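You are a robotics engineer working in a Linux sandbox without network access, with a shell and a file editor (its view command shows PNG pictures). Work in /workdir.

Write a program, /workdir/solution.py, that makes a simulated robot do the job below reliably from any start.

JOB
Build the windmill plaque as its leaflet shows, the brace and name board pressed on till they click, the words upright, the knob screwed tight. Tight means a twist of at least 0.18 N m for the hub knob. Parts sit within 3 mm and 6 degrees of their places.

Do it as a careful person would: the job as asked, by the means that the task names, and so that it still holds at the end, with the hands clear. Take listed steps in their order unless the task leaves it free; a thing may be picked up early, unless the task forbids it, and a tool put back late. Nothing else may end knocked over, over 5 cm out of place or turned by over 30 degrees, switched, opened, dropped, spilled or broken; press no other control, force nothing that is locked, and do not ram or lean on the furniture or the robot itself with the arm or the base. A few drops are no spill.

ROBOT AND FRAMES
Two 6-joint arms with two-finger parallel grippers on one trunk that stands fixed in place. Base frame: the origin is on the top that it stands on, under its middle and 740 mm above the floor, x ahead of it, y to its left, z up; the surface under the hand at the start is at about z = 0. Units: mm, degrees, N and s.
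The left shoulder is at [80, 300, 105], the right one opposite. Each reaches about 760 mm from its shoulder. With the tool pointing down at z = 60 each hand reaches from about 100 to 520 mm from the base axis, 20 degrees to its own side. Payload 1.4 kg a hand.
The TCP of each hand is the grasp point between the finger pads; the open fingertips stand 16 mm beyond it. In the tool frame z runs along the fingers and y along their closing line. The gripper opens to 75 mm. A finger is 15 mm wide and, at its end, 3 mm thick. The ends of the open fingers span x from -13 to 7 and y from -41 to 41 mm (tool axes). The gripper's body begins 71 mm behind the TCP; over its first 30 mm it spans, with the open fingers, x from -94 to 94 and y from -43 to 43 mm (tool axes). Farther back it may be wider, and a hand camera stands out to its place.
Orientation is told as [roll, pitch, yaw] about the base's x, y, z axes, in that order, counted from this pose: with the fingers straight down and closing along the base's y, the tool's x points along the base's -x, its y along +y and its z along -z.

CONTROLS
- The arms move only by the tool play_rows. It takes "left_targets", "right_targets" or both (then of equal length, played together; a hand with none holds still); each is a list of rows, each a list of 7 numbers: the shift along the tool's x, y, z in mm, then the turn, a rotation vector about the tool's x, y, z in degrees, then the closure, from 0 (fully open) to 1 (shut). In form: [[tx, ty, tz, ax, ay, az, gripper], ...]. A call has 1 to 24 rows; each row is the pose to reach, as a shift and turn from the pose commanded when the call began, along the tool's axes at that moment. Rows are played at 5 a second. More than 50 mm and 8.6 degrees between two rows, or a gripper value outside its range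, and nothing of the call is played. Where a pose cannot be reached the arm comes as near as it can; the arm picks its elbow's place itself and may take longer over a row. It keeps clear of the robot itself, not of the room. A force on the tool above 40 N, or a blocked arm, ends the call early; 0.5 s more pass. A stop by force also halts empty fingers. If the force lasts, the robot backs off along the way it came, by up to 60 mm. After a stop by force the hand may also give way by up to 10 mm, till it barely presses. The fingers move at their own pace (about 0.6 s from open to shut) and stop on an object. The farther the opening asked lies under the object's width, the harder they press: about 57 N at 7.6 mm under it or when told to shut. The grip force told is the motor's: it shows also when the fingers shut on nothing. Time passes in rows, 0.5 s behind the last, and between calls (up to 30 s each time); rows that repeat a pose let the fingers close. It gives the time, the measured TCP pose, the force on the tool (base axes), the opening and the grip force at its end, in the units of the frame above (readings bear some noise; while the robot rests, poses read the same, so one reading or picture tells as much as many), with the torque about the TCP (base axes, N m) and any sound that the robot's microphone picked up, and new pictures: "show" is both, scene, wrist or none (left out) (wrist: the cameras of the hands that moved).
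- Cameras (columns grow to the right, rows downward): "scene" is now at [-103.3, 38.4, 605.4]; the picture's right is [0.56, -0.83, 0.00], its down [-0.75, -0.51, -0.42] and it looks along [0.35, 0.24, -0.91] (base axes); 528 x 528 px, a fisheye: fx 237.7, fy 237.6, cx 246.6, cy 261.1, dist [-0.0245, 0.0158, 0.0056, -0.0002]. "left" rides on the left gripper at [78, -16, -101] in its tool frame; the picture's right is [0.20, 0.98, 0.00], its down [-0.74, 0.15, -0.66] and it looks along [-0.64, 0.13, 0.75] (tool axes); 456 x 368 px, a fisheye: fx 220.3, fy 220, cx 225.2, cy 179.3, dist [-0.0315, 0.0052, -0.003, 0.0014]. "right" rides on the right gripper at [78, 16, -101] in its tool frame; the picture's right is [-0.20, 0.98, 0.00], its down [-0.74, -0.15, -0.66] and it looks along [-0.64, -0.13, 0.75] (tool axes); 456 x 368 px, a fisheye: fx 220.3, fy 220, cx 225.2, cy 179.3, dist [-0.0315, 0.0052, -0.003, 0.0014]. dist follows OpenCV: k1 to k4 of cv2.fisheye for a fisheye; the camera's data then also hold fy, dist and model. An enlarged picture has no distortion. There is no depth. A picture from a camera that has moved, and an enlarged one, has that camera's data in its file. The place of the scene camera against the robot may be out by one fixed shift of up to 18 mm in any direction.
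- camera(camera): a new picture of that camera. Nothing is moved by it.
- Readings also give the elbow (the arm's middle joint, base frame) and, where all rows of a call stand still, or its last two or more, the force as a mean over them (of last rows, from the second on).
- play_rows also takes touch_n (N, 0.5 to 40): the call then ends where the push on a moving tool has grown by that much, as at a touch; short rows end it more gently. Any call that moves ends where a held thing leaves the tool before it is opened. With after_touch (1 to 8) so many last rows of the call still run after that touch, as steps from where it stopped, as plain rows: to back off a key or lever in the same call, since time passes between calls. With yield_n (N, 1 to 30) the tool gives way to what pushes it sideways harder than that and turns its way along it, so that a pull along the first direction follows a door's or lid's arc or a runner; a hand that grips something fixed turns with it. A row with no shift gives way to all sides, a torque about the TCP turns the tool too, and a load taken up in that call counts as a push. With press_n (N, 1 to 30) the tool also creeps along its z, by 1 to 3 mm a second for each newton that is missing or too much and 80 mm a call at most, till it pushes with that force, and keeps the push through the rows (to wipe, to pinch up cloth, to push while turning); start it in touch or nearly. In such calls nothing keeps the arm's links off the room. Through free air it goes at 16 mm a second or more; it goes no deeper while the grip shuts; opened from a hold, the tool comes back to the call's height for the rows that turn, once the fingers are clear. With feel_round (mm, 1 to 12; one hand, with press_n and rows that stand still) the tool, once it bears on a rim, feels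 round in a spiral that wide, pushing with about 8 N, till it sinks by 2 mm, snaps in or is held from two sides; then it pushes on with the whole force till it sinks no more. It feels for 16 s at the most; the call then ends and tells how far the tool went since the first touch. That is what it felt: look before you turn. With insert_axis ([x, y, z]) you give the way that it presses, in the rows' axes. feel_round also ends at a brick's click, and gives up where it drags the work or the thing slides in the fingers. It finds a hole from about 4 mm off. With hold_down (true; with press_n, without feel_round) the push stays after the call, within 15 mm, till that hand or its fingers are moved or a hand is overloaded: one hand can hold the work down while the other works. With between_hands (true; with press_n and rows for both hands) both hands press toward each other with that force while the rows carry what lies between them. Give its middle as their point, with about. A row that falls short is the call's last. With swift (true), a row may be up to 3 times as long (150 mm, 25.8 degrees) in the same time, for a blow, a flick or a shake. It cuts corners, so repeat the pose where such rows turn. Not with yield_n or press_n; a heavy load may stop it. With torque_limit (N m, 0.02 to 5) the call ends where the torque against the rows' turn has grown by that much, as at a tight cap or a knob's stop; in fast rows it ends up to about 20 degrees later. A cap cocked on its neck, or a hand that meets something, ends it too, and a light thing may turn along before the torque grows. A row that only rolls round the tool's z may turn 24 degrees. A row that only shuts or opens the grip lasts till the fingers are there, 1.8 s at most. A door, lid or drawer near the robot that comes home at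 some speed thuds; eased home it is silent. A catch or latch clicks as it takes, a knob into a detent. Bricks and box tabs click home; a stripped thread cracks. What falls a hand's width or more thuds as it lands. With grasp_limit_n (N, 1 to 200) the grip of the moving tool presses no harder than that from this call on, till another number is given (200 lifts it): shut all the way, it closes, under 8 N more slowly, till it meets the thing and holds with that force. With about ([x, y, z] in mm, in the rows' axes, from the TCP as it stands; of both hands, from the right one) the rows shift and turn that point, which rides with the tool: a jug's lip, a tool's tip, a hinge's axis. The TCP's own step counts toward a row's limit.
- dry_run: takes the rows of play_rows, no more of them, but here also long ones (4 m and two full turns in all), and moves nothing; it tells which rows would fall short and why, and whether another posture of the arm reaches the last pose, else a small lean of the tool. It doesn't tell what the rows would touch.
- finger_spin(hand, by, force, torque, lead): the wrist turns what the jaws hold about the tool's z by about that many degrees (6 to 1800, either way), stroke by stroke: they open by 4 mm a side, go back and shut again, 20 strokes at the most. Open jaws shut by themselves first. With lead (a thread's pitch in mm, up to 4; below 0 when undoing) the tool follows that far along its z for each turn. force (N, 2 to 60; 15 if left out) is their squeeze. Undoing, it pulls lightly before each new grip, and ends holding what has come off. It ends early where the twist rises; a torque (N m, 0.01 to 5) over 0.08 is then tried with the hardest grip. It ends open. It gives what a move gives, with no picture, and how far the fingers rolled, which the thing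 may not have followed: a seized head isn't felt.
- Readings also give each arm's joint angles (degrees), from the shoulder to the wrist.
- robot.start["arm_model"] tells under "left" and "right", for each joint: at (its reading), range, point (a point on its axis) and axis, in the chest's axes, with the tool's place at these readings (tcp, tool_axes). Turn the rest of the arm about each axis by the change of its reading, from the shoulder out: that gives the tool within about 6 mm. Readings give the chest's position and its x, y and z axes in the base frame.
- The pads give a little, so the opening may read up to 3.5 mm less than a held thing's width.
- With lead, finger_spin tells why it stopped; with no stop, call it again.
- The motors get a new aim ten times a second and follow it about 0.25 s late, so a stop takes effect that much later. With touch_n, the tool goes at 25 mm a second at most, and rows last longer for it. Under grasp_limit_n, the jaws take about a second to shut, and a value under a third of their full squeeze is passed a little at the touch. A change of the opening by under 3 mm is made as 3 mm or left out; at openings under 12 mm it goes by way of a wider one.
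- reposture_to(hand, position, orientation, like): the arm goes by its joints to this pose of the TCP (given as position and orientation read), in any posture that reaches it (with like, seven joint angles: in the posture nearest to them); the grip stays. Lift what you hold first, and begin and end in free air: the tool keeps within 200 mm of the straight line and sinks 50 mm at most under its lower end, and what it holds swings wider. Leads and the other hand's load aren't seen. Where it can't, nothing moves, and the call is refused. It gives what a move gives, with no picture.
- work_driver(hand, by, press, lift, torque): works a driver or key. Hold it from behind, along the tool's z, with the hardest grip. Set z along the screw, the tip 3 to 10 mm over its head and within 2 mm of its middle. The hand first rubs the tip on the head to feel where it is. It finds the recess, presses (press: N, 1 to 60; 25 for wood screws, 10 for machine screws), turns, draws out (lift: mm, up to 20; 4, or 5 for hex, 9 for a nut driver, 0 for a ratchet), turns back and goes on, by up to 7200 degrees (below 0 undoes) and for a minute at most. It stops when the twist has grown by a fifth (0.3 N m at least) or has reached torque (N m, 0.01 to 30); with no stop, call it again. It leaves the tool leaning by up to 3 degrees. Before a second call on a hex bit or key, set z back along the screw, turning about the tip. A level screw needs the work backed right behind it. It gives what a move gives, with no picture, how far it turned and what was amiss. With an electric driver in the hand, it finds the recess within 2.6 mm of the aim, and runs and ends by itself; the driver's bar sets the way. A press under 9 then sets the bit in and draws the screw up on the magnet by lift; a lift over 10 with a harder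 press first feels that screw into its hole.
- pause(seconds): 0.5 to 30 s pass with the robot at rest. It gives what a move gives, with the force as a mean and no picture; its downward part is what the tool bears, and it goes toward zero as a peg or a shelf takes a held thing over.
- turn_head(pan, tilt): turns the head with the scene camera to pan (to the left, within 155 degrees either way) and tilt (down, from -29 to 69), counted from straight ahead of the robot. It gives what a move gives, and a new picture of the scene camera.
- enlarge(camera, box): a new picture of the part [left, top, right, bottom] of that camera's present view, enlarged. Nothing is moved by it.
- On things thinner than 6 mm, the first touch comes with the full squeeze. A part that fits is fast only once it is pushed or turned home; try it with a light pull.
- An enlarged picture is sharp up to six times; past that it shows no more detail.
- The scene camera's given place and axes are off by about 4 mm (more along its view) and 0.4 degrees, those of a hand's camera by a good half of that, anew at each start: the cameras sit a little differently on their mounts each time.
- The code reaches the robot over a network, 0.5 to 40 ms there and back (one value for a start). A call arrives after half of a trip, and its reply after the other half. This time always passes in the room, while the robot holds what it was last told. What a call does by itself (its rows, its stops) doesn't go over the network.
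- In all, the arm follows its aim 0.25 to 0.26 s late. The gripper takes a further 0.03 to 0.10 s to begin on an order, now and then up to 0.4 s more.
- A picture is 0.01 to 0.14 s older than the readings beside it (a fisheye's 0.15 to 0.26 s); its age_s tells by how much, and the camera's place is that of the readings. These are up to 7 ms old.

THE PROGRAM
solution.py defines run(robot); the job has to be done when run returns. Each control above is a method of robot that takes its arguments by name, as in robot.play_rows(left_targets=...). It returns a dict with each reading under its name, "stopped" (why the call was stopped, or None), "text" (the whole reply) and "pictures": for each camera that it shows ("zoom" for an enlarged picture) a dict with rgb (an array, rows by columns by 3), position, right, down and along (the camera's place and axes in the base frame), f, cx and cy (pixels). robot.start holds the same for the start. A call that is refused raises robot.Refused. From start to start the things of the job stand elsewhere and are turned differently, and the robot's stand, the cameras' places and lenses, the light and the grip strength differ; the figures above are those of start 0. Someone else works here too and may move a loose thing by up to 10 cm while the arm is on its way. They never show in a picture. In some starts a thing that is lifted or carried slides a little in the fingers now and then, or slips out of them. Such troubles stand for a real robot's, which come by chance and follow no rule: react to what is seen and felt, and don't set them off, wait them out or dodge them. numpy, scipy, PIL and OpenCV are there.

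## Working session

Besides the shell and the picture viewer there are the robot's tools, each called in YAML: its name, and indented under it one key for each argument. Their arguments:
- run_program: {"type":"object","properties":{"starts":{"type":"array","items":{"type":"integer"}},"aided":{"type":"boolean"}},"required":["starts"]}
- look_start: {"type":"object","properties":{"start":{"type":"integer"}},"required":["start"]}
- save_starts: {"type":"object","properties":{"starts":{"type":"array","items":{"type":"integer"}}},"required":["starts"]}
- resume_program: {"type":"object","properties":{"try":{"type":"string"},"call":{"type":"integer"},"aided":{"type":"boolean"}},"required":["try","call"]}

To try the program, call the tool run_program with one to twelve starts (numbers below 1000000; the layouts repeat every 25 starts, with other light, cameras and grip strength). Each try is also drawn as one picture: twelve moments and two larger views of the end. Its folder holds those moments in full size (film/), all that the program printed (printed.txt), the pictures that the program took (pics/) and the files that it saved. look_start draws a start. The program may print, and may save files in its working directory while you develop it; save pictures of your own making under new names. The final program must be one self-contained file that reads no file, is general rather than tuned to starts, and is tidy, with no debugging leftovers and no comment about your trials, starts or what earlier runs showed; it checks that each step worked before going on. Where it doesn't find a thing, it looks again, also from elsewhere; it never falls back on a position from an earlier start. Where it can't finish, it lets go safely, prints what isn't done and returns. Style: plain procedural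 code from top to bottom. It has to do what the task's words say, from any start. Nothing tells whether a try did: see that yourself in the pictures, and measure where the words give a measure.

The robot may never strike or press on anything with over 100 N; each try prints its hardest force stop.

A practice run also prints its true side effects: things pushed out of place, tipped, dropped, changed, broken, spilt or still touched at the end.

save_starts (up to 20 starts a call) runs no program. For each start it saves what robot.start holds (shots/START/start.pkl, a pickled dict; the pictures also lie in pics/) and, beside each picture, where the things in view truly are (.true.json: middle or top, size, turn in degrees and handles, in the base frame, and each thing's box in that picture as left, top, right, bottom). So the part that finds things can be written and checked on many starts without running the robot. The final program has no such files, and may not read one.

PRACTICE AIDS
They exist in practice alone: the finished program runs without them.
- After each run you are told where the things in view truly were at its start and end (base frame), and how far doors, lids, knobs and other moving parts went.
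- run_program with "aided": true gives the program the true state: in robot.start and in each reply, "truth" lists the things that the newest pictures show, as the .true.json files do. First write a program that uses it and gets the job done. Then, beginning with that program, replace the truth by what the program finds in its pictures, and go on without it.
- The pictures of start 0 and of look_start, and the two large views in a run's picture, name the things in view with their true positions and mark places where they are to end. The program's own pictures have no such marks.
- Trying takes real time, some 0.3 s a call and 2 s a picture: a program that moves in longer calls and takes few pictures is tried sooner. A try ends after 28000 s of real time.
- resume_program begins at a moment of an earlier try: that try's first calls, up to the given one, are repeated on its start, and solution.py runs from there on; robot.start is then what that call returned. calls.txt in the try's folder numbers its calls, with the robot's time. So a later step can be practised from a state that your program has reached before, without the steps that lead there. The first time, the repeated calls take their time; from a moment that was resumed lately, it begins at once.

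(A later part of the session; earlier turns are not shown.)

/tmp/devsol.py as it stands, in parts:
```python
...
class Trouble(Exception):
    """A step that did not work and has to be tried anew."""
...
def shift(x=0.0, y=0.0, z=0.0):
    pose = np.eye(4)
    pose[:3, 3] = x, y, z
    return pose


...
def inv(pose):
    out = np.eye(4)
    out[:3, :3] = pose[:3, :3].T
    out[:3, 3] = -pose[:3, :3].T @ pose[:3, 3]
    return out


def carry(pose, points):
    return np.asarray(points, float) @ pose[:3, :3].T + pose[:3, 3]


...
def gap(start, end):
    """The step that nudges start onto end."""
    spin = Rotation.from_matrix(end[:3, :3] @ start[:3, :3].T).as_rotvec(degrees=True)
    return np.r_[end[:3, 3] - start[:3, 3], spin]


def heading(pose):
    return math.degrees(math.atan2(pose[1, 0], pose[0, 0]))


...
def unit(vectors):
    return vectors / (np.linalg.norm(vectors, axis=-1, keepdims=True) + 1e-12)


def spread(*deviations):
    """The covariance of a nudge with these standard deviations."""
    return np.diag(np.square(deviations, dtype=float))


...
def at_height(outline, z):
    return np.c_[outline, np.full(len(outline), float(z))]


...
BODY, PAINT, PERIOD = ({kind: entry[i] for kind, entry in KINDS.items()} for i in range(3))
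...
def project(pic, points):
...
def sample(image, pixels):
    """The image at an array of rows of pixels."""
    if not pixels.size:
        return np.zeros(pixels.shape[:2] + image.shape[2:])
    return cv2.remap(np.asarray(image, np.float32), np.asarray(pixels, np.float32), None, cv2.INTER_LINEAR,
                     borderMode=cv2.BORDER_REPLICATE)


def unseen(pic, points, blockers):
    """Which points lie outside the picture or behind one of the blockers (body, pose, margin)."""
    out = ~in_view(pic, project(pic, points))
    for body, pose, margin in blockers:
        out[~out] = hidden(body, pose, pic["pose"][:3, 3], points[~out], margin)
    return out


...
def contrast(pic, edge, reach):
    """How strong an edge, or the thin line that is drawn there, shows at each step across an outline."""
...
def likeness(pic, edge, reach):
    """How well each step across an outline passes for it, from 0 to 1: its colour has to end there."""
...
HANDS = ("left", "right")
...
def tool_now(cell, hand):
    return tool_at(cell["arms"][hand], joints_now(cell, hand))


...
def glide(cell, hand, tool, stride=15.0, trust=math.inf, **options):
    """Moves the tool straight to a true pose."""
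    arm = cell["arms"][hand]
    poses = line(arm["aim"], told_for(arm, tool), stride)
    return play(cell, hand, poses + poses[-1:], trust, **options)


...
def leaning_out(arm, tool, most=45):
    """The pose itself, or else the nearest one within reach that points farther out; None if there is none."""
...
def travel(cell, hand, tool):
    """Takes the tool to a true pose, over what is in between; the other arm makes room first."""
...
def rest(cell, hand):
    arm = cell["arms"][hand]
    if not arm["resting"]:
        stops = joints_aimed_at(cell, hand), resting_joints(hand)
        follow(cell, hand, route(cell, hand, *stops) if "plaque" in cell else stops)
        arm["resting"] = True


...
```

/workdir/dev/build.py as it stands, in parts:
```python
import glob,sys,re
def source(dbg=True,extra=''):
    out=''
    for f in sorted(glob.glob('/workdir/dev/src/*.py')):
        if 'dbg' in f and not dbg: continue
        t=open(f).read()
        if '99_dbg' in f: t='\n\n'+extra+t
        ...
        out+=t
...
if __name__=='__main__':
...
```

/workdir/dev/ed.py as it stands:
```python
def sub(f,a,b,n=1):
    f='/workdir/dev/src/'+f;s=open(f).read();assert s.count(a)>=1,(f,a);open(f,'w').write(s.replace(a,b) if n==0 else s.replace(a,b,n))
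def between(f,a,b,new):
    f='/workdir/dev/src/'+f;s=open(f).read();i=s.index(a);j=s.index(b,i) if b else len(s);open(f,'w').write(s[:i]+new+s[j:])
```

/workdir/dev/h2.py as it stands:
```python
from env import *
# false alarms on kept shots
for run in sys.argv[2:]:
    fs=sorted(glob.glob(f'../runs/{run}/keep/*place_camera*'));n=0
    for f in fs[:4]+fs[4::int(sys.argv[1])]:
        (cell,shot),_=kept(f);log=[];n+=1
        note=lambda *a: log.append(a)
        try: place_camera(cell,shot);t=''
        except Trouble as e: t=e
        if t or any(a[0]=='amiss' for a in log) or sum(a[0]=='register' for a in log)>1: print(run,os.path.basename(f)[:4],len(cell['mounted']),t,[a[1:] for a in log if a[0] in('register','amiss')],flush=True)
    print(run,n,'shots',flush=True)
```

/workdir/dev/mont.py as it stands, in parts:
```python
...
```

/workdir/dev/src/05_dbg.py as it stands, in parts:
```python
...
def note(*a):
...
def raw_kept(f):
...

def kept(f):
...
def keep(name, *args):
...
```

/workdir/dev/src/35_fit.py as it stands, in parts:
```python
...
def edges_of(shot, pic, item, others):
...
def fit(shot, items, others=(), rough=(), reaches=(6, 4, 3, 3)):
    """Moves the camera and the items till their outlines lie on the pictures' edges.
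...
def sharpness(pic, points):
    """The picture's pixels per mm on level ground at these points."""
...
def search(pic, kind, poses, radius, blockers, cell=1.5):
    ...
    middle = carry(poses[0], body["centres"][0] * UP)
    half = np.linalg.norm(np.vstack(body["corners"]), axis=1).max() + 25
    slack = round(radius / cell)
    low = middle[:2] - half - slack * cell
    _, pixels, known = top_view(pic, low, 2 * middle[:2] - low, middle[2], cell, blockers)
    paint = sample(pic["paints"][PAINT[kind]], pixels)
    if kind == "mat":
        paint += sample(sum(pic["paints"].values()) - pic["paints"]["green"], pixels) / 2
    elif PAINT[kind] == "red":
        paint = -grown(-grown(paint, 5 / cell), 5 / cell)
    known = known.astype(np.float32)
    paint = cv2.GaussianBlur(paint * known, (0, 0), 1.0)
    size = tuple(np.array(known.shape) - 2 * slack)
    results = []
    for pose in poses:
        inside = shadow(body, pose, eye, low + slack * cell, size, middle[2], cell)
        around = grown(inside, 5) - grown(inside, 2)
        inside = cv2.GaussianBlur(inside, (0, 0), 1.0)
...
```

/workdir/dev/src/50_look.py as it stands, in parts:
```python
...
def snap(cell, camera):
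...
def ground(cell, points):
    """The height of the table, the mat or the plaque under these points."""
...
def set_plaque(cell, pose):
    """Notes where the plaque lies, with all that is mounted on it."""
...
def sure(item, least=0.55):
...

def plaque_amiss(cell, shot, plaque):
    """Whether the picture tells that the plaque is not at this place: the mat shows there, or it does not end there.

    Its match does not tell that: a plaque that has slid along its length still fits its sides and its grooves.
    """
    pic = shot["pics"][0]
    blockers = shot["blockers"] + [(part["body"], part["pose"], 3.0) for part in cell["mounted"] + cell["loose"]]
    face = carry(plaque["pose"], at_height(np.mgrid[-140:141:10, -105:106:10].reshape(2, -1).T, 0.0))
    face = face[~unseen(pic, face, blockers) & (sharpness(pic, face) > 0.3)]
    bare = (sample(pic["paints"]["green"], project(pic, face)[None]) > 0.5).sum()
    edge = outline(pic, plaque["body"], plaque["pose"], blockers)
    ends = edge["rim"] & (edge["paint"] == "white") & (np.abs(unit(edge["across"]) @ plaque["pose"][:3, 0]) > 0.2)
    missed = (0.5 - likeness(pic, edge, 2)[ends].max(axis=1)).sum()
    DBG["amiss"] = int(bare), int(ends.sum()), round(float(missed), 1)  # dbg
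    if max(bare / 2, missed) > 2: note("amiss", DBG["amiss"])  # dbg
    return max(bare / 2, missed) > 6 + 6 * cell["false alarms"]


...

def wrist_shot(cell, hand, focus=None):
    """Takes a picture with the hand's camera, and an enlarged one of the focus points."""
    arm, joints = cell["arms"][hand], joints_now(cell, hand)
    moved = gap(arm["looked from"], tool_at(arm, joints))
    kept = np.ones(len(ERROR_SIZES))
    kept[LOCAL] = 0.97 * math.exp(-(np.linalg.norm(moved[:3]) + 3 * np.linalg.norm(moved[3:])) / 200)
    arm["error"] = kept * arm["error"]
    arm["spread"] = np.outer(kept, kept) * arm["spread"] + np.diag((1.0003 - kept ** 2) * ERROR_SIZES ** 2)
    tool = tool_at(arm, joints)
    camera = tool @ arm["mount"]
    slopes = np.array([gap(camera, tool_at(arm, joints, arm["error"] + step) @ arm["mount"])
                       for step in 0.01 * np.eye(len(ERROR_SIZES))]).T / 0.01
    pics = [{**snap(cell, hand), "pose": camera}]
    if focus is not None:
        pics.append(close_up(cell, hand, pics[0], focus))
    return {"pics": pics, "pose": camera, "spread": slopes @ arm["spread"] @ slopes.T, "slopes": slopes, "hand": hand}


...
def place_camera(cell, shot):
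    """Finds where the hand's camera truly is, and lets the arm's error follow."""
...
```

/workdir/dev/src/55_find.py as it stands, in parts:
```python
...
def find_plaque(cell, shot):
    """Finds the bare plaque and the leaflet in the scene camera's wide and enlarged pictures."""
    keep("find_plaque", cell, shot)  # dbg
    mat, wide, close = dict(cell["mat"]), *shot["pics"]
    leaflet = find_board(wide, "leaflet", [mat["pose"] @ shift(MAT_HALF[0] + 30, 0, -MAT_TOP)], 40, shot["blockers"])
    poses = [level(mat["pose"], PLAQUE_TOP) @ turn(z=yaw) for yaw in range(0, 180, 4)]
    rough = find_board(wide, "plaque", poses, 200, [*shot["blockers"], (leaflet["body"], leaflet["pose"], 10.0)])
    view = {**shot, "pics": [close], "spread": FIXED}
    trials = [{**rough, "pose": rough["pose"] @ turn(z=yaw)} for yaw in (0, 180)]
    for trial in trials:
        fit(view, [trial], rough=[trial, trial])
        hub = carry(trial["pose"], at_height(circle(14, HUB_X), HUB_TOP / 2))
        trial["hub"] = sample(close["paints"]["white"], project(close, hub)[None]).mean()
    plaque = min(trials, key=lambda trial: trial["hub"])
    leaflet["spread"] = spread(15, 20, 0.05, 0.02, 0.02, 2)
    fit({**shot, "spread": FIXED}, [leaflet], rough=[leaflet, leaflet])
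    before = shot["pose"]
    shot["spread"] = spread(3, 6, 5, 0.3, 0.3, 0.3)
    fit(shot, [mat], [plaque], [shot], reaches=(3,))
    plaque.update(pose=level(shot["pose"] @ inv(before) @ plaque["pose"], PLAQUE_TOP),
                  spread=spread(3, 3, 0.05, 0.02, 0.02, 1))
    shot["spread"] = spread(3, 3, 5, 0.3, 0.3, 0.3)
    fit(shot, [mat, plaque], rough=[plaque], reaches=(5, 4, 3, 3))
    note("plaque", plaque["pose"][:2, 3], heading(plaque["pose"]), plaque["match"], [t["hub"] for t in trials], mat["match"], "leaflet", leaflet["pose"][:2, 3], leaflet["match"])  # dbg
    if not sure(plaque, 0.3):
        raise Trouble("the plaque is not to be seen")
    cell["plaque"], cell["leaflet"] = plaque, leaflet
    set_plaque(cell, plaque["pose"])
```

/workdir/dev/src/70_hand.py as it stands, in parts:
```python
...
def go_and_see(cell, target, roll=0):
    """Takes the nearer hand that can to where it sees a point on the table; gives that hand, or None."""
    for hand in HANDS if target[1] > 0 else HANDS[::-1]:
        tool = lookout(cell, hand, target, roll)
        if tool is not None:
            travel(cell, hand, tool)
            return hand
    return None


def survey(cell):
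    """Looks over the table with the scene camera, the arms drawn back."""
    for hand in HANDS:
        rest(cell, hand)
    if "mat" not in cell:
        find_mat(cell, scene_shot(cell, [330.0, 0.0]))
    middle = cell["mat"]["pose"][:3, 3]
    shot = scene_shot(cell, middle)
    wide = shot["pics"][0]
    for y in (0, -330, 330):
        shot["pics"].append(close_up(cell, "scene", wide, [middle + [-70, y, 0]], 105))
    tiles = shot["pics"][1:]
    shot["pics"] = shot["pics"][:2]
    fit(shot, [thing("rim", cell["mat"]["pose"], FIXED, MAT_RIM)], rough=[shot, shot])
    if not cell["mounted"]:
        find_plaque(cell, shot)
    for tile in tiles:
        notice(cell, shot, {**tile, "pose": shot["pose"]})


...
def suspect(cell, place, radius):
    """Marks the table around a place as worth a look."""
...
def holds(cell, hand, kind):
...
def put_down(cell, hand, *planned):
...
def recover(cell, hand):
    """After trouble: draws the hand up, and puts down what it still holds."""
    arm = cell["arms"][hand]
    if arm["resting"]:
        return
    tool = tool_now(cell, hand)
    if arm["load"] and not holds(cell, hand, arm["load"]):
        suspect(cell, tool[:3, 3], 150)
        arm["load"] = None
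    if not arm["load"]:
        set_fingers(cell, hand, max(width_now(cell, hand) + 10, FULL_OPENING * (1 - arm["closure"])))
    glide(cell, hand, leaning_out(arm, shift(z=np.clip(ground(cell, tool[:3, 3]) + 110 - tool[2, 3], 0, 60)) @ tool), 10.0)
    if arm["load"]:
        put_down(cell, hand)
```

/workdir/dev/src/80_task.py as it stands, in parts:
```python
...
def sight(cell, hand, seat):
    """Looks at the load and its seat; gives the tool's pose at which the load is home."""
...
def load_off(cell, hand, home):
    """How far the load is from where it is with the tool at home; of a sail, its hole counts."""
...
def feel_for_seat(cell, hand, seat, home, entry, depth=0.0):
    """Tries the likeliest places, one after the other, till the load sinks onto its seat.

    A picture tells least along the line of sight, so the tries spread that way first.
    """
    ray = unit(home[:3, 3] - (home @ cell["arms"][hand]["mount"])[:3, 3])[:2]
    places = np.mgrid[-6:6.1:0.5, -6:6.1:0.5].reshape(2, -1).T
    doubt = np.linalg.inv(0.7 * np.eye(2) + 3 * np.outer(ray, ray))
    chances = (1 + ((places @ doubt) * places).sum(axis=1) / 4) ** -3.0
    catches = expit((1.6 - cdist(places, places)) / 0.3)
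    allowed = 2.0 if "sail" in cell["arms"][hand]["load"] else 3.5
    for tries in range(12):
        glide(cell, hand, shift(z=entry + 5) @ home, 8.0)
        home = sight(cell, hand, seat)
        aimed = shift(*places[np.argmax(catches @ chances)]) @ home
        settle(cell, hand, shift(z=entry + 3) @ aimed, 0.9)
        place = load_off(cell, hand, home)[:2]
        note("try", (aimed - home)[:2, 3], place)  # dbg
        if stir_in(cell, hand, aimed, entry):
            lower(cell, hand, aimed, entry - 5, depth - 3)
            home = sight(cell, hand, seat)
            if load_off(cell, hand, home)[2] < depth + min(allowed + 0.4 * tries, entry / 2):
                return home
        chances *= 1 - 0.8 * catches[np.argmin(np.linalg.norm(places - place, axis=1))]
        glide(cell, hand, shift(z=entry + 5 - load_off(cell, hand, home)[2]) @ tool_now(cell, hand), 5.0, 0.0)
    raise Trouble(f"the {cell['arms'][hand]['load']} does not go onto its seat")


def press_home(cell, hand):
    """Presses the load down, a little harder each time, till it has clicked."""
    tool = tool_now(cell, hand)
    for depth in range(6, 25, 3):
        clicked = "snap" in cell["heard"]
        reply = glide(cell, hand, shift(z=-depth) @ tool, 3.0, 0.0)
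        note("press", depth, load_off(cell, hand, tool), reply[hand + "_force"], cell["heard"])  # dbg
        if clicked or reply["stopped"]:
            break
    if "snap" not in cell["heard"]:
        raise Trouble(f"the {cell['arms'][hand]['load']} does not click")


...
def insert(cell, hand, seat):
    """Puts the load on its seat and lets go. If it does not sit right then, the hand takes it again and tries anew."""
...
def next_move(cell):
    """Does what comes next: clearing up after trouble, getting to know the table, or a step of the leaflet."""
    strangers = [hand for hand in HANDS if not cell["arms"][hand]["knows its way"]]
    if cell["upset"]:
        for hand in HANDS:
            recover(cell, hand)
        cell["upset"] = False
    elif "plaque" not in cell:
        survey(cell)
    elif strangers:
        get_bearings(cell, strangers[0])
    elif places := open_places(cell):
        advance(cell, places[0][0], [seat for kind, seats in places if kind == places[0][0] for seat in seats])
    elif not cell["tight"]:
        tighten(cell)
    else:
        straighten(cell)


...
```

```bash
cd /workdir/dev; sed -i 's/^from env import \*/from env import *\nimport env/; s/        note=lambda/        env.note=lambda/' h2.py; time (python3 h2.py 1 035_start13 034_start8 030_start4 > /tmp/a.txt &  python3 h2.py 1 035_start10 035_start11 034_start12 > /tmp/b.txt; wait); cat /tmp/a.txt /tmp/b.txt | cut -c1-250
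```

```text
035_start13 0320 5  [(1, False, [(178, 0.81), (58, 0.41)]), (9, False, [(178, 0.83), (58, 0.42)])]
035_start13 0680 9  [(1, False, [(307, 0.7), (78, 0.35)]), (9, False, [(307, 0.7), (81, 0.38)])]
035_start13 0684 9  [(1, False, [(250, 0.76), (61, 0.28)]), (9, False, [(249, 0.77), (62, 0.29)])]
035_start13 0688 9  [(1, False, [(226, 0.78), (56, 0.3)]), (9, False, [(225, 0.79), (58, 0.32)])]
035_start13 0782 11  [(1, False, [(78, 0.0), (0, 0.0)]), (9, False, [(91, 0.84), (0, 0.0)])]
035_start13 0790 11  [(1, False, [(65, 0.15), (0, 0.0)]), (9, False, [(72, 0.89), (0, 0.0)])]
035_start13 0800 11  [(1, False, [(60, 0.15), (0, 0.0)]), (9, False, [(52, 0.85), (0, 0.0)])]
035_start13 0806 11  [(1, False, [(94, 0.18), (63, 0.72)]), (9, False, [(94, 0.2), (66, 0.65)])]
035_start13 0827 11  [(1, False, [(147, 0.27), (68, 0.79)]), (9, False, [(146, 0.28), (69, 0.79)])]
035_start13 177 shots
034_start8 0341 7  [(1, False, [(239, 0.46), (89, 0.44)]), (9, False, [(240, 0.54), (87, 0.5)])]
034_start8 0354 7  [(1, False, [(173, 0.59), (55, 0.17)]), (9, False, [(169, 0.61), (57, 0.16)])]
034_start8 0360 7  [(1, False, [(434, 0.69), (137, 0.09)]), ((34, 7, -0.9),), (9, False, [(436, 0.68), (138, 0.08)]), ((34, 7, -1.3),), (1, True, [(439, 0.74), (110, 0.79)])]
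034_start8 0395 8  [(1, False, [(192, 0.59), (51, 0.15)]), ((0, 7, 2.2),), (9, False, [(198, 0.56), (50, 0.16)]), ((0, 7, 2.2),)]
034_start8 0412 8  [(1, False, [(176, 0.58), (43, 0.27)]), ((0, 7, 2.4),), (9, False, [(178, 0.58), (43, 0.28)]), ((0, 8, 2.7),)]
034_start8 0416 8  [(1, False, [(161, 0.6), (30, 0.34)]), ((0, 7, 2.3),)]
034_start8 0436 8  [(1, False, [(295, 0.85), (32, 0.11)]), (9, False, [(290, 0.86), (32, 0.11)])]
034_start8 151 shots
030_start4 0627 12  [(1, False, [(269, 0.38), (50, 0.91)]), ((0, 27, 5.0),)]
030_start4 0643 12  [(1, False, [(281, 0.46), (44, 0.86)]), ((0, 21, 2.7),)]
030_start4 0757 12  [(1, False, [(281, 0.51), (44, 0.9)]), ((0, 20, 2.4),)]
030_start4 0817 12  [(1, False, [(221, 0.63), (29, 0.17)]), (9, False, [(220, 0.65), (28, 0.13)])]
030_start4 0994 12  [(1, False, [(271, 0.37), (46, 0.92)]), ((0, 24, 5.0),)]
030_start4 1101 12  [(1, False, [(267, 0.41), (46, 0.91)]), ((0, 24, 4.4),)]
030_start4 1110 12  [(1, False, [(282, 0.5), (42, 0.85)]), ((0, 20, 2.8),)]
030_start4 1216 12  [(1, False, [(269, 0.41), (45, 0.9)]), ((0, 24, 4.7),)]
030_start4 1336 12  [(1, False, [(268, 0.37), (46, 0.87)]), ((0, 24, 4.4),)]
030_start4 1349 12  [(1, False, [(282, 0.5), (42, 0.83)]), ((0, 20, 2.1),)]
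030_start4 1451 12  [(1, False, [(279, 0.51), (26, 0.93)]), ((0, 13, 2.1),)]
030_start4 1471 12  [(1, False, [(270, 0.39), (45, 0.9)]), ((0, 24, 4.6),)]
030_start4 1565 12  [(1, False, [(268, 0.42), (46, 0.92)]), ((0, 24, 5.2),)]
030_start4 1580 12  [(1, False, [(283, 0.5), (46, 0.87)]), ((0, 22, 2.2),)]
030_start4 1694 12  [(1, False, [(268, 0.38), (46, 0.91)]), ((0, 24, 4.3),)]
030_start4 1792 12  [(1, False, [(268, 0.39), (46, 0.94)]), ((0, 25, 4.8),)]
030_start4 1804 12  [(1, False, [(282, 0.52), (41, 0.86)]), ((0, 19, 2.6),)]
030_start4 1900 12  [(1, False, [(268, 0.39), (42, 0.93)]), ((0, 23, 4.7),)]
030_start4 1912 12  [(1, False, [(281, 0.51), (42, 0.88)]), ((0, 20, 2.5),)]
030_start4 2029 12  [(1, False, [(267, 0.38), (46, 0.88)]), ((0, 24, 4.5),)]
030_start4 2134 12  [(1, False, [(268, 0.4), (45, 0.91)]), ((0, 25, 4.9),)]
030_start4 2148 12  [(1, False, [(281, 0.53), (45, 0.89)]), ((0, 22, 2.5),)]
030_start4 2258 12  [(1, False, [(267, 0.43), (42, 0.91)]), ((0, 23, 5.1),)]
030_start4 2266 12  [(1, False, [(282, 0.49), (44, 0.86)]), ((0, 21, 2.8),)]
030_start4 579 shots
035_start10 0086 1  [(1, False, [(186, 0.74), (117, 0.85)]), ((0, 16, 4.9),)]
035_start10 0718 12  [(1, False, [(184, 0.77), (99, 0.41)]), (9, False, [(184, 0.8), (100, 0.41)])]
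035_start10 165 shots
035_start11 0690 10  [(1, False, [(196, 0.7), (101, 0.42)]), (9, False, [(199, 0.7), (102, 0.43)])]
035_start11 0694 10  [(1, False, [(160, 0.72), (90, 0.34)]), (9, False, [(160, 0.71), (89, 0.36)])]
035_start11 0822 12  [(1, False, [(233, 0.31), (42, 0.87)]), (9, False, [(233, 0.32), (43, 0.94)])]
035_start11 0836 12  [(1, False, [(217, 0.8), (38, 0.33)]), (9, False, [(220, 0.8), (38, 0.33)])]
035_start11 178 shots
034_start12 0814 13  [(1, False, [(271, 0.72), (27, 0.13)]), (9, False, [(273, 0.74), (27, 0.13)])]
034_start12 0918 13  [(1, False, [(272, 0.7), (29, 0.15)]), (9, False, [(274, 0.69), (29, 0.14)])]
034_start12 1014 13  [(1, False, [(272, 0.71), (32, 0.13)]), (9, False, [(271, 0.72), (32, 0.13)])]
034_start12 1109 13  [(1, False, [(271, 0.67), (28, 0.13)]), (9, False, [(273, 0.68), (28, 0.15)])]
034_start12 1273 13  [(1, False, [(273, 0.7), (27, 0.13)]), (9, False, [(273, 0.69), (27, 0.13)])]
034_start12 1384 13  [(1, False, [(271, 0.7), (29, 0.12)]), (9, False, [(276, 0.69), (30, 0.12)])]
034_start12 1682 13  [(1, False, [(271, 0.67), (30, 0.15)]), (9, False, [(272, 0.66), (30, 0.13)])]
034_start12 414 shots
real	2m49.220s
user	5m29.383s
sys	0m1.411s
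```

```bash
cd /workdir; cat > /tmp/e.py <<'EOF'
import sys; sys.path.insert(0,'/workdir/dev')
from ed import *
sub('50_look.py','''    missed = (0.5 - likeness(pic, edge, 2)[ends].max(axis=1)).sum()
''','''    shown = np.maximum(likeness(pic, edge, 2).max(axis=1), 0.6 * (contrast(pic, edge, 1).max(axis=1) > 4))
    missed = (0.5 - shown[ends]).sum()
''')
EOF
python3 /tmp/e.py; cd dev; cat > h3.py <<'EOF'
from env import *
import env
rng=np.random.default_rng(int(sys.argv[1]))
for run in sys.argv[2:]:
    fs=sorted(glob.glob(f'../runs/{run}/keep/*place_camera*'))
    loads=sorted(glob.glob(f'../runs/{run}/keep/*see_load*'))
    calls=[os.path.basename(f)[:4] for f in loads]
    sights=[f for f in fs if os.path.basename(f)[:4] in calls]
    for f in fs[:2]*2+sights[:2]*2+sights[4::9]:
        (cell,shot),_=kept(f);log=[]
        env.note=lambda *a: log.append(a)
        true=cell['plaque']['pose'].copy()
        d=rng.choice([rng.uniform(4,15),rng.uniform(15,100)]);a=rng.choice([0,180,90,270,rng.uniform(0,360)])+rng.normal()*4
        set_plaque(cell,shift(d*np.cos(np.radians(a)),d*np.sin(np.radians(a)))@true)
        try: place_camera(cell,shot);e=np.linalg.norm(gap(true,cell['plaque']['pose'])[:2]);t='ok %.1f'%e if e<2.5 else 'WRONG %.1f'%e
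        except Trouble as e: t='lost'
        print(run,os.path.basename(f)[:4],len(cell['mounted']),'d %.0f a %.0f'%(d,a),t,[a[1:] for a in log if a[0] in('register','amiss')] if 'WRONG' in t else '',flush=True)
EOF
time (python3 h3.py 1 035_start13 034_start8 030_start0 > /tmp/a.txt &  python3 h3.py 2 035_start10 035_start11 030_start3 > /tmp/b.txt; wait); cat /tmp/a.txt /tmp/b.txt | cut -c1-230; python3 h2.py 1000 035_start15 | cut -c1-300
```

```text
035_start13 0011 0 d 10 a 4 WRONG 10.3 [(1, False, [(327, 0.36), (220, 0.95)])]
035_start13 0016 0 d 9 a 91 WRONG 8.4 [(1, False, [(313, 0.43), (214, 0.97)])]
035_start13 0011 0 d 61 a 178 WRONG 60.6 [(1, False, [(384, 0.47), (206, 0.71)]), ((12, 36, 12.5),), (9, False, [(410, 0.34), (224, 0.88)])]
035_start13 0016 0 d 9 a 89 WRONG 8.5 [(1, False, [(311, 0.44), (215, 0.97)])]
035_start13 0043 0 d 12 a 79 WRONG 11.0 [(1, False, [(402, 0.61), (150, 0.36)]), ((19, 53, -23.7),), (9, False, [(388, 0.45), (156, 0.86)])]
035_start13 0046 0 d 61 a 181 WRONG 61.0 [(1, False, [(331, 0.62), (148, 0.77)])]
035_start13 0043 0 d 5 a 273 ok 2.4 
035_start13 0046 0 d 60 a 90 lost 
035_start13 0084 1 d 65 a 180 lost 
035_start13 0201 3 d 10 a 4 WRONG 9.2 [(1, False, [(232, 0.89), (96, 0.67)])]
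035_start13 0329 5 d 31 a 72 WRONG 3.0 [(1, False, [(407, 0.56), (133, 0.1)]), ((23, 4, -0.4),), (9, False, [(405, 0.56), (135, 0.11)]), ((24, 4, -0.4),), (1, True, [(388, 0.63), (122, 0.83)])]
035_start13 0622 7 d 88 a 169 WRONG 89.8 [(1, False, [(196, 0.6), (102, 0.1)]), (9, False, [(199, 0.54), (104, 0.12)]), (1, True, [(170, 0.57), (83, 0.71)]), ((0, 7, 2.5),)]
035_start13 0746 10 d 4 a 271 ok 1.4 
035_start13 0886 11 d 69 a 348 lost 
035_start13 1064 14 d 91 a 91 lost 
034_start8 0011 0 d 93 a 317 lost 
034_start8 0017 0 d 80 a 184 lost 
034_start8 0011 0 d 13 a 182 ok 0.3 
034_start8 0017 0 d 49 a 4 lost 
034_start8 0049 0 d 69 a 181 lost 
034_start8 0052 0 d 9 a 275 WRONG 5.3 [(1, False, [(334, 0.61), (154, 0.28)]), (9, False, [(352, 0.43), (152, 0.88)])]
034_start8 0049 0 d 32 a 87 lost 
034_start8 0052 0 d 37 a 270 lost 
034_start8 0094 1 d 8 a 273 WRONG 8.2 [(1, False, [(363, 0.71), (121, 0.43)]), (9, False, [(370, 0.71), (122, 0.43)])]
034_start8 0219 4 d 77 a 190 lost 
034_start8 0360 7 d 5 a 178 WRONG 23.7 [(1, False, [(434, 0.68), (138, 0.08)]), ((33, 7, -1.2),), (9, False, [(438, 0.69), (139, 0.08)]), ((34, 7, -1.1),), (1, True, [(444, 0.73), (107, 0.79)])]
034_start8 0501 9 d 98 a 269 lost 
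034_start8 0629 12 d 93 a 266 lost 
034_start8 0854 14 d 9 a 2 WRONG 9.6 [(1, False, [(415, 0.78), (88, 0.81)])]
030_start0 0011 0 d 80 a 85 WRONG 79.9 [(1, False, [(432, 0.31), (191, 0.63)]), ((130, 25, -8.0),), (9, False, [(419, 0.41), (195, 0.74)])]
030_start0 0017 0 d 40 a 53 WRONG 39.6 [(1, False, [(347, 0.42), (217, 0.43)]), ((62, 47, 5.1),), (9, False, [(170, 0.22), (206, 0.79)])]
030_start0 0011 0 d 48 a 181 WRONG 47.6 [(1, False, [(531, 0.31), (197, 0.78)]), (9, False, [(542, 0.3), (198, 0.86)])]
030_start0 0017 0 d 68 a 267 WRONG 67.9 [(1, False, [(380, 0.34), (216, 0.64)])]
030_start0 0049 0 d 95 a 181 lost 
030_start0 0052 0 d 70 a 180 WRONG 72.3 [(1, False, [(343, 0.6), (159, 0.75)]), ((22, 0, 0.0),), (9, False, [(346, 0.59), (159, 0.75)]), ((22, 0, 0.0),), (1, True, [(343, 0.61), (161, 0.76)])]
030_start0 0049 0 d 57 a 98 lost 
030_start0 0052 0 d 9 a 2 ok 0.2 
030_start0 0092 1 d 15 a 215 WRONG 11.6 [(1, False, [(309, 0.59), (172, 0.35)]), (9, False, [(321, 0.43), (169, 0.88)])]
030_start0 0225 4 d 46 a 275 lost 
030_start0 0340 7 d 56 a 4 WRONG 55.3 [(1, False, [(151, 0.43), (156, 0.63)]), ((5, 18, 3.9),)]
030_start0 0447 9 d 82 a 278 lost 
030_start0 0562 11 d 11 a 265 ok 0.2 
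030_start0 0732 14 d 61 a 267 WRONG 60.0 [(1, False, [(241, 0.5), (90, 0.35)]), (9, False, [(253, 0.46), (91, 0.43)])]
035_start10 0011 0 d 7 a 40 WRONG 4.8 [(1, False, [(396, 0.42), (199, 0.85)])]
035_start10 0017 0 d 31 a -2 lost 
035_start10 0011 0 d 28 a 92 WRONG 28.1 [(1, False, [(413, 0.36), (204, 0.9)])]
035_start10 0017 0 d 97 a 266 lost 
035_start10 0051 0 d 58 a 275 lost 
035_start10 0054 0 d 55 a 264 WRONG 56.2 [(1, False, [(262, 0.47), (132, 0.59)]), ((9, 38, 8.6),), (9, False, [(266, 0.48), (135, 0.67)]), ((9, 37, -13.9),)]
035_start10 0051 0 d 90 a 271 lost 
035_start10 0054 0 d 59 a 88 lost 
035_start10 0114 1 d 14 a 177 ok 1.0 
035_start10 0230 4 d 8 a 185 WRONG 7.4 [(1, False, [(317, 0.62), (67, 0.95)])]
035_start10 0331 6 d 12 a 301 ok 0.0 
035_start10 0491 8 d 15 a 267 WRONG 14.4 [(1, False, [(392, 0.65), (124, 0.45)]), ((11, 57, -25.0),), (9, False, [(393, 0.64), (125, 0.46)]), ((11, 58, -25.5),)]
035_start10 0636 11 d 30 a 270 WRONG 30.4 [(1, False, [(398, 0.64), (77, 0.49)]), ((9, 39, -11.9),)]
035_start10 0777 12 d 13 a 95 ok 0.1 
035_start11 0011 0 d 95 a 272 WRONG 94.5 [(1, False, [(447, 0.34), (216, 0.7)]), ((109, 39, -10.1),), (9, False, [(391, 0.37), (200, 0.8)])]
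035_start11 0017 0 d 97 a 181 lost 
035_start11 0011 0 d 4 a 282 ok 2.0 
035_start11 0017 0 d 16 a 44 ok 0.6 
035_start11 0046 0 d 15 a 181 ok 1.3 
035_start11 0049 0 d 59 a -3 lost 
035_start11 0046 0 d 9 a 272 WRONG 8.0 [(1, False, [(240, 0.46), (174, 0.94)])]
035_start11 0049 0 d 20 a 178 ok 0.6 
035_start11 0089 1 d 5 a 91 WRONG 4.3 [(1, False, [(402, 0.54), (140, 0.52)])]
035_start11 0225 4 d 14 a 7 WRONG 13.4 [(1, False, [(271, 0.6), (95, 0.88)])]
035_start11 0420 6 d 5 a 269 ok 0.8 
035_start11 0632 8 d 85 a 88 lost 
035_start11 0750 11 d 15 a 15 WRONG 14.3 [(1, False, [(284, 0.56), (75, 0.55)])]
035_start11 0903 12 d 76 a -2 WRONG 77.3 [(1, False, [(397, 0.62), (142, 0.5)]), ((0, 49, 5.7),)]
030_start3 0012 0 d 5 a 238 ok 2.3 
030_start3 0018 0 d 55 a 45 lost 
030_start3 0012 0 d 14 a 264 WRONG 14.4 [(1, False, [(419, 0.39), (183, 0.96)])]
030_start3 0018 0 d 55 a 89 WRONG 54.1 [(1, False, [(388, 0.41), (234, 0.43)]), ((5, 46, -13.6),), (9, False, [(261, 0.47), (233, 0.88)])]
030_start3 0048 0 d 36 a -5 lost 
030_start3 0051 0 d 15 a 269 ok 0.5 
030_start3 0048 0 d 7 a 176 WRONG 8.6 [(1, False, [(329, 0.69), (159, 0.76)])]
030_start3 0051 0 d 59 a 272 lost 
030_start3 0093 1 d 90 a 3 lost 
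030_start3 0292 4 d 97 a 6 lost 
030_start3 0395 6 d 14 a 271 ok 0.2 
030_start3 0542 9 d 19 a 278 ok 0.7 
030_start3 0631 11 d 36 a 92 lost 
030_start3 0805 14 d 30 a 271 lost 
035_start15 0012 0 the plaque is not where it was [(1, False, [(407, 0.41), (234, 0.65)]), ((61, 46, 6.4),), (9, False, [(404, 0.39), (234, 0.67)]), ((63, 45, 7.0),), (1, True, [(401, 0.51), (235, 0.76)]), ((61, 47, 6.0),)]
035_start15 0018 0  [(1, False, [(391, 0.65), (209, 0.74)]), ((42, 35, 13.2),), (9, False, [(473, 0.47), (224, 0.87)])]
035_start15 0026 0 the plaque is not where it was [(1, False, [(258, 0.79), (104, 0.7)]), ((0, 27, 6.7),), (9, False, [(257, 0.8), (104, 0.71)]), ((0, 27, 7.2),), (1, True, [(255, 0.79), (104, 0.71)]), ((0, 27, 7.2),)]
035_start15 0032 0 the plaque is not where it was [(1, False, [(242, 0.85), (91, 0.75)]), ((0, 21, 7.3),), (9, False, [(245, 0.86), (92, 0.74)]), ((0, 21, 7.3),), (1, True, [(256, 0.82), (91, 0.73)]), ((0, 20, 7.9),)]
035_start15 0036 0  [(1, False, [(221, 0.85), (75, 0.85)]), ((0, 11, 4.3),)]
035_start15 5 shots
real	0m29.895s
user	0m58.558s
sys	0m0.566s
```

```bash
cd /workdir; cat > /tmp/e.py <<'EOF'
import sys; sys.path.insert(0,'/workdir/dev')
from ed import *
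between('50_look.py','def plaque_amiss(','def wrist_shot(','''def mat_shows(cell, pic, plaque):
    """Whether the picture shows the mat where the plaque should cover it."""
    face = carry(plaque["pose"], at_height(np.mgrid[-140:141:10, -105:106:10].reshape(2, -1).T, 0.0))
    face = face[~unseen(pic, face, []) & (sharpness(pic, face) > 0.2)]
    bare = (sample(pic["paints"]["green"], project(pic, face)[None]) > 0.5).sum()
    if bare > 2: note("amiss", "bare", int(bare))  # dbg
    return bare > 10 * (1 + cell["false alarms"])


def ends_lack(cell, shot, plaque):
    """Whether the plaque does not end where it should; one that has slid along its length still fits its sides."""
    pic = shot["pics"][0]
    edge = edges_of(shot, pic, plaque, cell["mounted"] + cell["loose"])
    ends = edge["rim"] & (edge["paint"] == "white") & (np.abs(unit(edge["across"]) @ plaque["pose"][:3, 0]) > 0.2)
    shown = np.maximum(likeness(pic, edge, 2).max(axis=1), 0.6 * (contrast(pic, edge, 1).max(axis=1) > 4))
    if (0.5 - shown[ends]).sum() > 2: note("amiss", "ends", int(ends.sum()), float((0.5 - shown[ends]).sum()))  # dbg
    return (0.5 - shown[ends]).sum() > 5 * (1 + cell["false alarms"])


def lose_plaque(cell):
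    cell["lost"] = True
    raise Trouble("the plaque is not where it was")


def watch_plaque(cell):
    """Checks with the scene camera that nobody has moved the plaque."""
    if mat_shows(cell, {**snap(cell, "scene"), "pose": cell["scene camera"]}, cell["plaque"]):
        lose_plaque(cell)


def register(cell, shot, loose_camera):
    """Places the camera on the mat and the plaque, which may have slid a little; gives the poses of both."""
    others = cell["mounted"] + cell["loose"]

    def attempt(doubt, slid):
        trial = {**shot, "pics": [dict(shot["pics"][0])], "spread": doubt * shot["spread"]}
        mat, plaque = dict(cell["mat"]), dict(cell["plaque"])
        if slid:
            plaque["spread"] = spread(7, 7, 0.05, 0.02, 0.02, 1.5)
            fit(trial, [mat], [plaque, *others], [trial])
        fit(trial, [mat, plaque], others, [plaque, plaque] if slid else [trial] * loose_camera)
        note("register", doubt, slid, [(i["seen"], round(float(i["match"]), 2)) for i in (mat, plaque)])  # dbg
        return {"poses": (trial["pose"], plaque["pose"]), "plain": sure(plaque, 0.7) and plaque["seen"] > 100,
                "amiss": mat_shows(cell, trial["pics"][0], plaque) or ends_lack(cell, trial, plaque),
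                "score": mat["seen"] * mat["match"] + plaque["seen"] * plaque["match"],
                "misfit": sum(item["seen"] * max(0.0, least - item["match"])
                              for item, least in ((mat, 0.35), (plaque, 0.55)))}

    best = attempt(1, False)
    for doubt, slid in ((1, True), (9, False)):
        if best["amiss"] and not slid or not best["amiss"] and best["misfit"] < 8:
            break
        other = attempt(doubt, slid)
        if (other["plain"] or not slid) and not other["amiss"] and other["score"] > 1.1 * best["score"] + 10:
            best = other
    if best["amiss"] or best["misfit"] > 25:
        lose_plaque(cell)
    return best["poses"]


''')
sub('35_fit.py','''    elif PAINT[kind] == "red":
''','''    elif kind == "plaque":
        paint += sample(pic["paints"]["black"] + pic["paints"]["red"], pixels)
    elif PAINT[kind] == "red":
''')
sub('55_find.py','''    """Finds the bare plaque and the leaflet in the scene camera's wide and enlarged pictures."""''','''    """Finds the plaque and the leaflet in the scene camera's wide and enlarged pictures."""''')
sub('55_find.py','''        trial["hub"] = sample(close["paints"]["white"], project(close, hub)[None]).mean()
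    plaque = min(trials, key=lambda trial: trial["hub"])
''','''        trial["reversed"] = sample(close["paints"]["white"], project(close, hub)[None]).mean()
        if cell["mounted"]:
            trial["reversed"] = abs(heading(inv(cell["plaque"]["pose"]) @ trial["pose"]))
    plaque = min(trials, key=lambda trial: trial["reversed"])
''')
sub('55_find.py','''[t["hub"] for t in trials]''','''[t["reversed"] for t in trials]''')
sub('55_find.py','''    cell["plaque"], cell["leaflet"] = plaque, leaflet
    set_plaque(cell, plaque["pose"])
''','''    if "plaque" in cell and math.dist(plaque["pose"][:3, 3], cell["plaque"]["pose"][:3, 3]) < 5:
        cell["false alarms"] += 1
    cell.update({"plaque": plaque, "leaflet": leaflet, "scene camera": shot["pose"], "lost": False})
    set_plaque(cell, plaque["pose"])
''')
sub('70_hand.py','''    if not cell["mounted"]:
        find_plaque(cell, shot)
''','''    if cell["lost"]:
        find_plaque(cell, shot)
''')
sub('70_hand.py','''    travel(cell, hand, tool)
    shot = wrist_shot(cell, hand)
    mount =''','''    travel(cell, hand, tool)
    watch_plaque(cell)
    shot = wrist_shot(cell, hand)
    mount =''')
sub('70_hand.py','''    """After trouble: draws the hand up, and puts down what it still holds."""''','''    """After trouble: draws the hand up, with what it still holds."""''')
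sub('70_hand.py','''    glide(cell, hand, leaning_out(arm, shift(z=np.clip(ground(cell, tool[:3, 3]) + 110 - tool[2, 3], 0, 60)) @ tool), 10.0)
    if arm["load"]:
        put_down(cell, hand)
''','''    rise = np.clip(ground(cell, tool[:3, 3]) + 110 - tool[2, 3], 0, 60)
    glide(cell, hand, leaning_out(arm, shift(z=rise) @ tool), 10.0)
''')
sub('70_hand.py','''    if arm["resting"]:
        return
    tool = tool_now(cell, hand)
    if arm["load"] and not holds(cell, hand, arm["load"]):
        suspect(cell, tool[:3, 3], 150)
        arm["load"] = None
''','''    tool = tool_now(cell, hand)
    if arm["load"] and not holds(cell, hand, arm["load"]):
        suspect(cell, tool[:3, 3], 150)
        arm["load"] = None
    if arm["resting"]:
        return
''')
sub('80_task.py','''    home = sight(cell, hand, seat)
    keep("insert"''','''    watch_plaque(cell)
    home = sight(cell, hand, seat)
    keep("insert"''')
sub('80_task.py','''            if load_off(cell, hand, home)[2] < depth + min(allowed + 0.4 * tries, entry / 2):
                return home
''','''            off = load_off(cell, hand, home)
            if off[2] < depth + min(allowed + 0.4 * tries, entry / 2) and math.hypot(*off[:2]) < 3 + 0.2 * tries:
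                return home
''')
sub('80_task.py','''    if cell["upset"]:
        for hand in HANDS:
            recover(cell, hand)
        cell["upset"] = False
    elif "plaque" not in cell:
        survey(cell)
''','''    laden = [hand for hand in HANDS if cell["arms"][hand]["load"]]
    if cell["upset"]:
        for hand in HANDS:
            recover(cell, hand)
        cell["upset"] = False
    elif cell["lost"]:
        survey(cell)
    elif laden:
        put_down(cell, laden[0])
''')
sub('80_task.py','''    recover(cell, hand)
    rest(cell, hand)
''','''    recover(cell, hand)
    if cell["arms"][hand]["load"]:
        put_down(cell, hand)
    rest(cell, hand)
''')
EOF
python3 /tmp/e.py; cd dev; grep -n '"plaque" in cell\|"plaque" not in' src/*.py
sed -i "s/e=np.linalg.norm(gap(true,cell\['plaque'\]\['pose'\])\[:2\]);t=/e=np.linalg.norm(gap(true,cell['plaque']['pose'])[:2]);e0=e;e=np.linalg.norm((inv(cell['plaque']['pose'])@shot['pose']-ref)[:3,3]);t='(%.0f) '%e0;t+=/; s/        true=cell/        (c0,s0),_=kept(f);place_camera(c0,s0);ref=inv(c0['plaque']['pose'])@s0['pose'];log.clear()\n        true=cell/" h3.py
time (python3 h3.py 1 035_start13 030_start14 030_start0 > /tmp/a.txt &  python3 h3.py 2 035_start10 035_start11 030_start3 > /tmp/b.txt; wait); cat /tmp/a.txt /tmp/b.txt | cut -c1-230 | grep -v lost; cat /tmp/a.txt /tmp/b.txt | grep -c lost;  python3 h2.py 1000 035_start15 | cut -c1-300
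```

```text
src/55_find.py:195:    if "plaque" in cell and math.dist(plaque["pose"][:3, 3], cell["plaque"]["pose"][:3, 3]) < 5:
src/60_move.py:216:        follow(cell, hand, route(cell, hand, *stops) if "plaque" in cell else stops)
035_start13 0011 0 d 10 a 4 (10) ok 0.4 
035_start13 0016 0 d 9 a 91 (8) ok 1.1 
035_start13 0016 0 d 9 a 89 (9) ok 1.0 
035_start13 0043 0 d 12 a 79 (2) ok 0.7 
035_start13 0046 0 d 61 a 181 (61) WRONG 60.8 [(1, False, [(331, 0.62), (148, 0.77)])]
035_start13 0043 0 d 5 a 273 (2) ok 0.8 
035_start13 0201 3 d 10 a 4 (9) WRONG 9.5 [(1, False, [(232, 0.89), (96, 0.67)])]
035_start13 0329 5 d 31 a 72 (3) WRONG 2.8 [(1, False, [(407, 0.56), (133, 0.1)]), ('bare', 43), (1, True, [(388, 0.63), (121, 0.83)])]
035_start13 0746 10 d 4 a 271 (1) ok 0.4 
030_start14 0047 0 d 69 a 181 (69) WRONG 70.7 [(1, False, [(251, 0.72), (163, 0.81)]), ('ends', 7, 3.2046559512615205)]
030_start14 0050 0 d 9 a 275 (0) ok 0.0 
030_start14 0047 0 d 32 a 87 (2) ok 0.1 
030_start14 0089 1 d 8 a 273 (0) ok 0.0 
030_start14 0361 7 d 5 a 178 (6) WRONG 5.6 [(1, False, [(120, 0.63), (144, 0.77)]), ('ends', 24, 4.4412225723266605)]
030_start0 0011 0 d 9 a 2 (10) WRONG 9.4 [(1, False, [(418, 0.58), (192, 0.89)])]
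030_start0 0011 0 d 40 a 53 (41) WRONG 22.8 [(1, False, [(424, 0.35), (197, 0.79)])]
030_start0 0017 0 d 48 a 181 (47) ok 1.5 
030_start0 0092 1 d 9 a 2 (0) ok 0.0 
030_start0 0225 4 d 15 a 215 (0) ok 0.0 
030_start0 0732 14 d 11 a 265 (1) ok 0.1 
035_start10 0011 0 d 7 a 40 (5) WRONG 3.8 [(1, False, [(396, 0.42), (199, 0.85)])]
035_start10 0011 0 d 28 a 92 (28) ok 1.7 
035_start10 0230 4 d 8 a 185 (7) WRONG 7.6 [(1, False, [(317, 0.62), (67, 0.95)])]
035_start10 0331 6 d 12 a 301 (0) ok 0.0 
035_start10 0491 8 d 15 a 267 (0) ok 0.0 
035_start10 0777 12 d 13 a 95 (0) ok 0.0 
035_start11 0011 0 d 4 a 282 (2) ok 0.7 
035_start11 0017 0 d 16 a 44 (1) ok 0.2 
035_start11 0046 0 d 9 a 272 (8) ok 0.2 
035_start11 0089 1 d 5 a 91 (4) WRONG 3.8 [(1, False, [(402, 0.54), (140, 0.52)])]
035_start11 0225 4 d 14 a 7 (13) WRONG 12.7 [(1, False, [(271, 0.6), (95, 0.88)]), ('bare', 9)]
035_start11 0420 6 d 5 a 269 (1) ok 0.1 
035_start11 0750 11 d 15 a 15 (14) WRONG 13.3 [(1, False, [(284, 0.56), (75, 0.55)]), ('ends', 9, 2.170690132677555)]
030_start3 0012 0 d 5 a 238 (2) ok 1.3 
030_start3 0012 0 d 14 a 264 (14) ok 0.5 
030_start3 0051 0 d 15 a 269 (1) ok 0.1 
030_start3 0048 0 d 7 a 176 (9) WRONG 10.1 [(1, False, [(329, 0.69), (159, 0.76)])]
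030_start3 0395 6 d 14 a 271 (0) ok 0.0 
46
035_start15 0012 0 the plaque is not where it was [(1, False, [(407, 0.41), (234, 0.65)]), ('bare', 61), (1, True, [(401, 0.51), (235, 0.76)]), ('bare', 61)]
035_start15 0018 0 the plaque is not where it was [(1, False, [(391, 0.65), (209, 0.74)]), ('bare', 42), (1, True, [(392, 0.67), (211, 0.78)]), ('bare', 38)]
035_start15 0026 0 the plaque is not where it was [(1, False, [(258, 0.79), (104, 0.7)]), ('ends', 27, 6.73019224703312), (1, True, [(255, 0.79), (104, 0.71)]), ('ends', 27, 7.217217826843263)]
035_start15 0032 0 the plaque is not where it was [(1, False, [(242, 0.85), (91, 0.75)]), ('ends', 21, 7.279034382849932), (1, True, [(256, 0.82), (92, 0.73)]), ('ends', 20, 8.360135196149349)]
035_start15 0036 0  [(1, False, [(221, 0.85), (75, 0.85)]), ('ends', 11, 4.336900667846203)]
035_start15 5 shots
real	0m39.182s
user	1m17.074s
sys	0m0.395s
```

```bash
cd /workdir/dev; cat > h4.py <<'EOF'
from env import *
import env
for run in sys.argv[1:]:
    done=set()
    for f in sorted(glob.glob(f'../runs/{run}/keep/*notice*')):
        call=os.path.basename(f)[:4]
        if call in done: continue
        a,_=raw_kept(f)
        if 'hand' in a[1] or len(done)>2: continue
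        done.add(call)
        (cell,shot,pic),_=kept(f);log=[];env.note=lambda *a: log.append(a)
        old=cell['plaque']['pose'].copy();shot['pics']=shot['pics'][:2]
        try: find_plaque(cell,shot)
        except Trouble as e: print(run,call,e);continue
        new=cell['plaque']['pose'];g=gap(old,new)
        pic={**shot['pics'][0],'pose':cell['scene camera']}
        res=[mat_shows(cell|{'false alarms':0},pic,{'pose':shift(*d)@old}) for d in ((0,0),(16,0),(-16,0),(0,16),(0,-16),(40,0),(-40,0))]
        print(run,call,len(cell['mounted']),g[[0,1,5]],round(cell['plaque']['match'],2),[round(float(x),2) for x in [l for l in log if l[0]=='board'][-1][4:]],res,[l[2] for l in log if l[0]=='amiss'],flush=True)
EOF
(python3 h4.py 029_start1 029_start2 029_start5 029_start7 030_start0 030_start14 030_start3 030_start4 030_start6 > /tmp/a.txt &  python3 h4.py 030_start9 034_start8 034_start10 034_start11 034_start12 034_start13 034_start15 035_start11 > /tmp/b.txt; wait); cat /tmp/a.txt /tmp/b.txt | sed 's/np.True_/T/g; s/np.False_/F/g' | cut -c1-200
```

```text
029_start1 0007 0 [-0.01  0.06 -0.01] 0.88 [0.98, 1.0] [F, F, F, T, T, T, T] [7, 9, 29, 29, 16, 22]
029_start2 0007 0 [-0.02  0.    0.03] 0.9 [1.01, 1.0] [F, F, F, T, T, F, T] [29, 26, 19]
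029_start5 0007 0 [ 0.05 -0.07  0.01] 0.92 [1.01, 1.0] [F, F, F, T, T, F, T] [29, 26, 3, 21]
029_start7 0007 0 [-0.01 -0.09  0.02] 0.88 [1.0, 1.0] [F, F, F, T, T, F, T] [3, 29, 29, 7, 22]
030_start0 0007 0 [-0.07  0.05 -0.  ] 0.81 [1.0, 1.0] [F, F, F, T, T, F, T] [17, 29, 21]
030_start14 0007 0 [ 0.05  0.2  -0.02] 0.8 [0.97, 0.97] [F, F, F, F, T, F, T] [29, 16]
030_start3 0007 0 [0.02 0.09 0.  ] 0.78 [0.98, 0.98] [F, F, F, F, T, F, T] [10, 29, 17]
030_start4 0007 0 [ 0.07 -0.02  0.01] 0.88 [1.0, 1.0] [F, F, F, T, T, F, T] [29, 28, 22]
030_start6 0007 0 [0.02 0.02 0.  ] 0.9 [1.01, 1.0] [F, F, F, T, T, F, T] [29, 29, 21]
030_start9 0007 0 [-0.04  0.02 -0.01] 0.93 [1.01, 1.0] [F, F, F, T, T, F, T] [29, 29, 21]
034_start8 0007 0 [ 0.04  0.1  -0.04] 0.79 [0.96, 0.97] [F, F, F, F, T, F, T] [8, 29, 18]
034_start10 0007 0 [ 0.02  0.11 -0.06] 0.82 [0.96, 0.98] [F, F, F, F, T, F, T] [8, 28, 66]
034_start11 0007 0 [ 0.03 -0.02 -0.01] 0.86 [1.0, 1.0] [F, F, F, T, T, F, T] [19, 29, 22]
034_start12 0007 0 [ 0.07 -0.01  0.02] 0.91 [1.0, 1.0] [F, F, F, T, T, F, T] [29, 28, 20]
034_start12 0803 13 [-0.53  0.64 -0.09] 0.62 [0.83, 1.0] [F, F, F, T, T, F, T] [28, 20, 20]
034_start12 0907 13 [-0.76  0.87 -0.07] 0.62 [0.83, 1.0] [F, F, F, T, T, F, T] [24, 20, 19]
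034_start13 0007 0 [ 0.04 -0.03  0.01] 0.87 [1.02, 1.0] [F, F, F, T, T, F, F] [21, 29, 5]
034_start15 0007 0 [-0.01  0.03 -0.01] 0.9 [1.01, 1.0] [F, F, F, T, T, F, T] [29, 25, 22]
035_start11 0007 0 [ 0.   -0.05 -0.01] 0.86 [1.01, 1.0] [F, F, F, T, T, F, T] [22, 29, 22]
```

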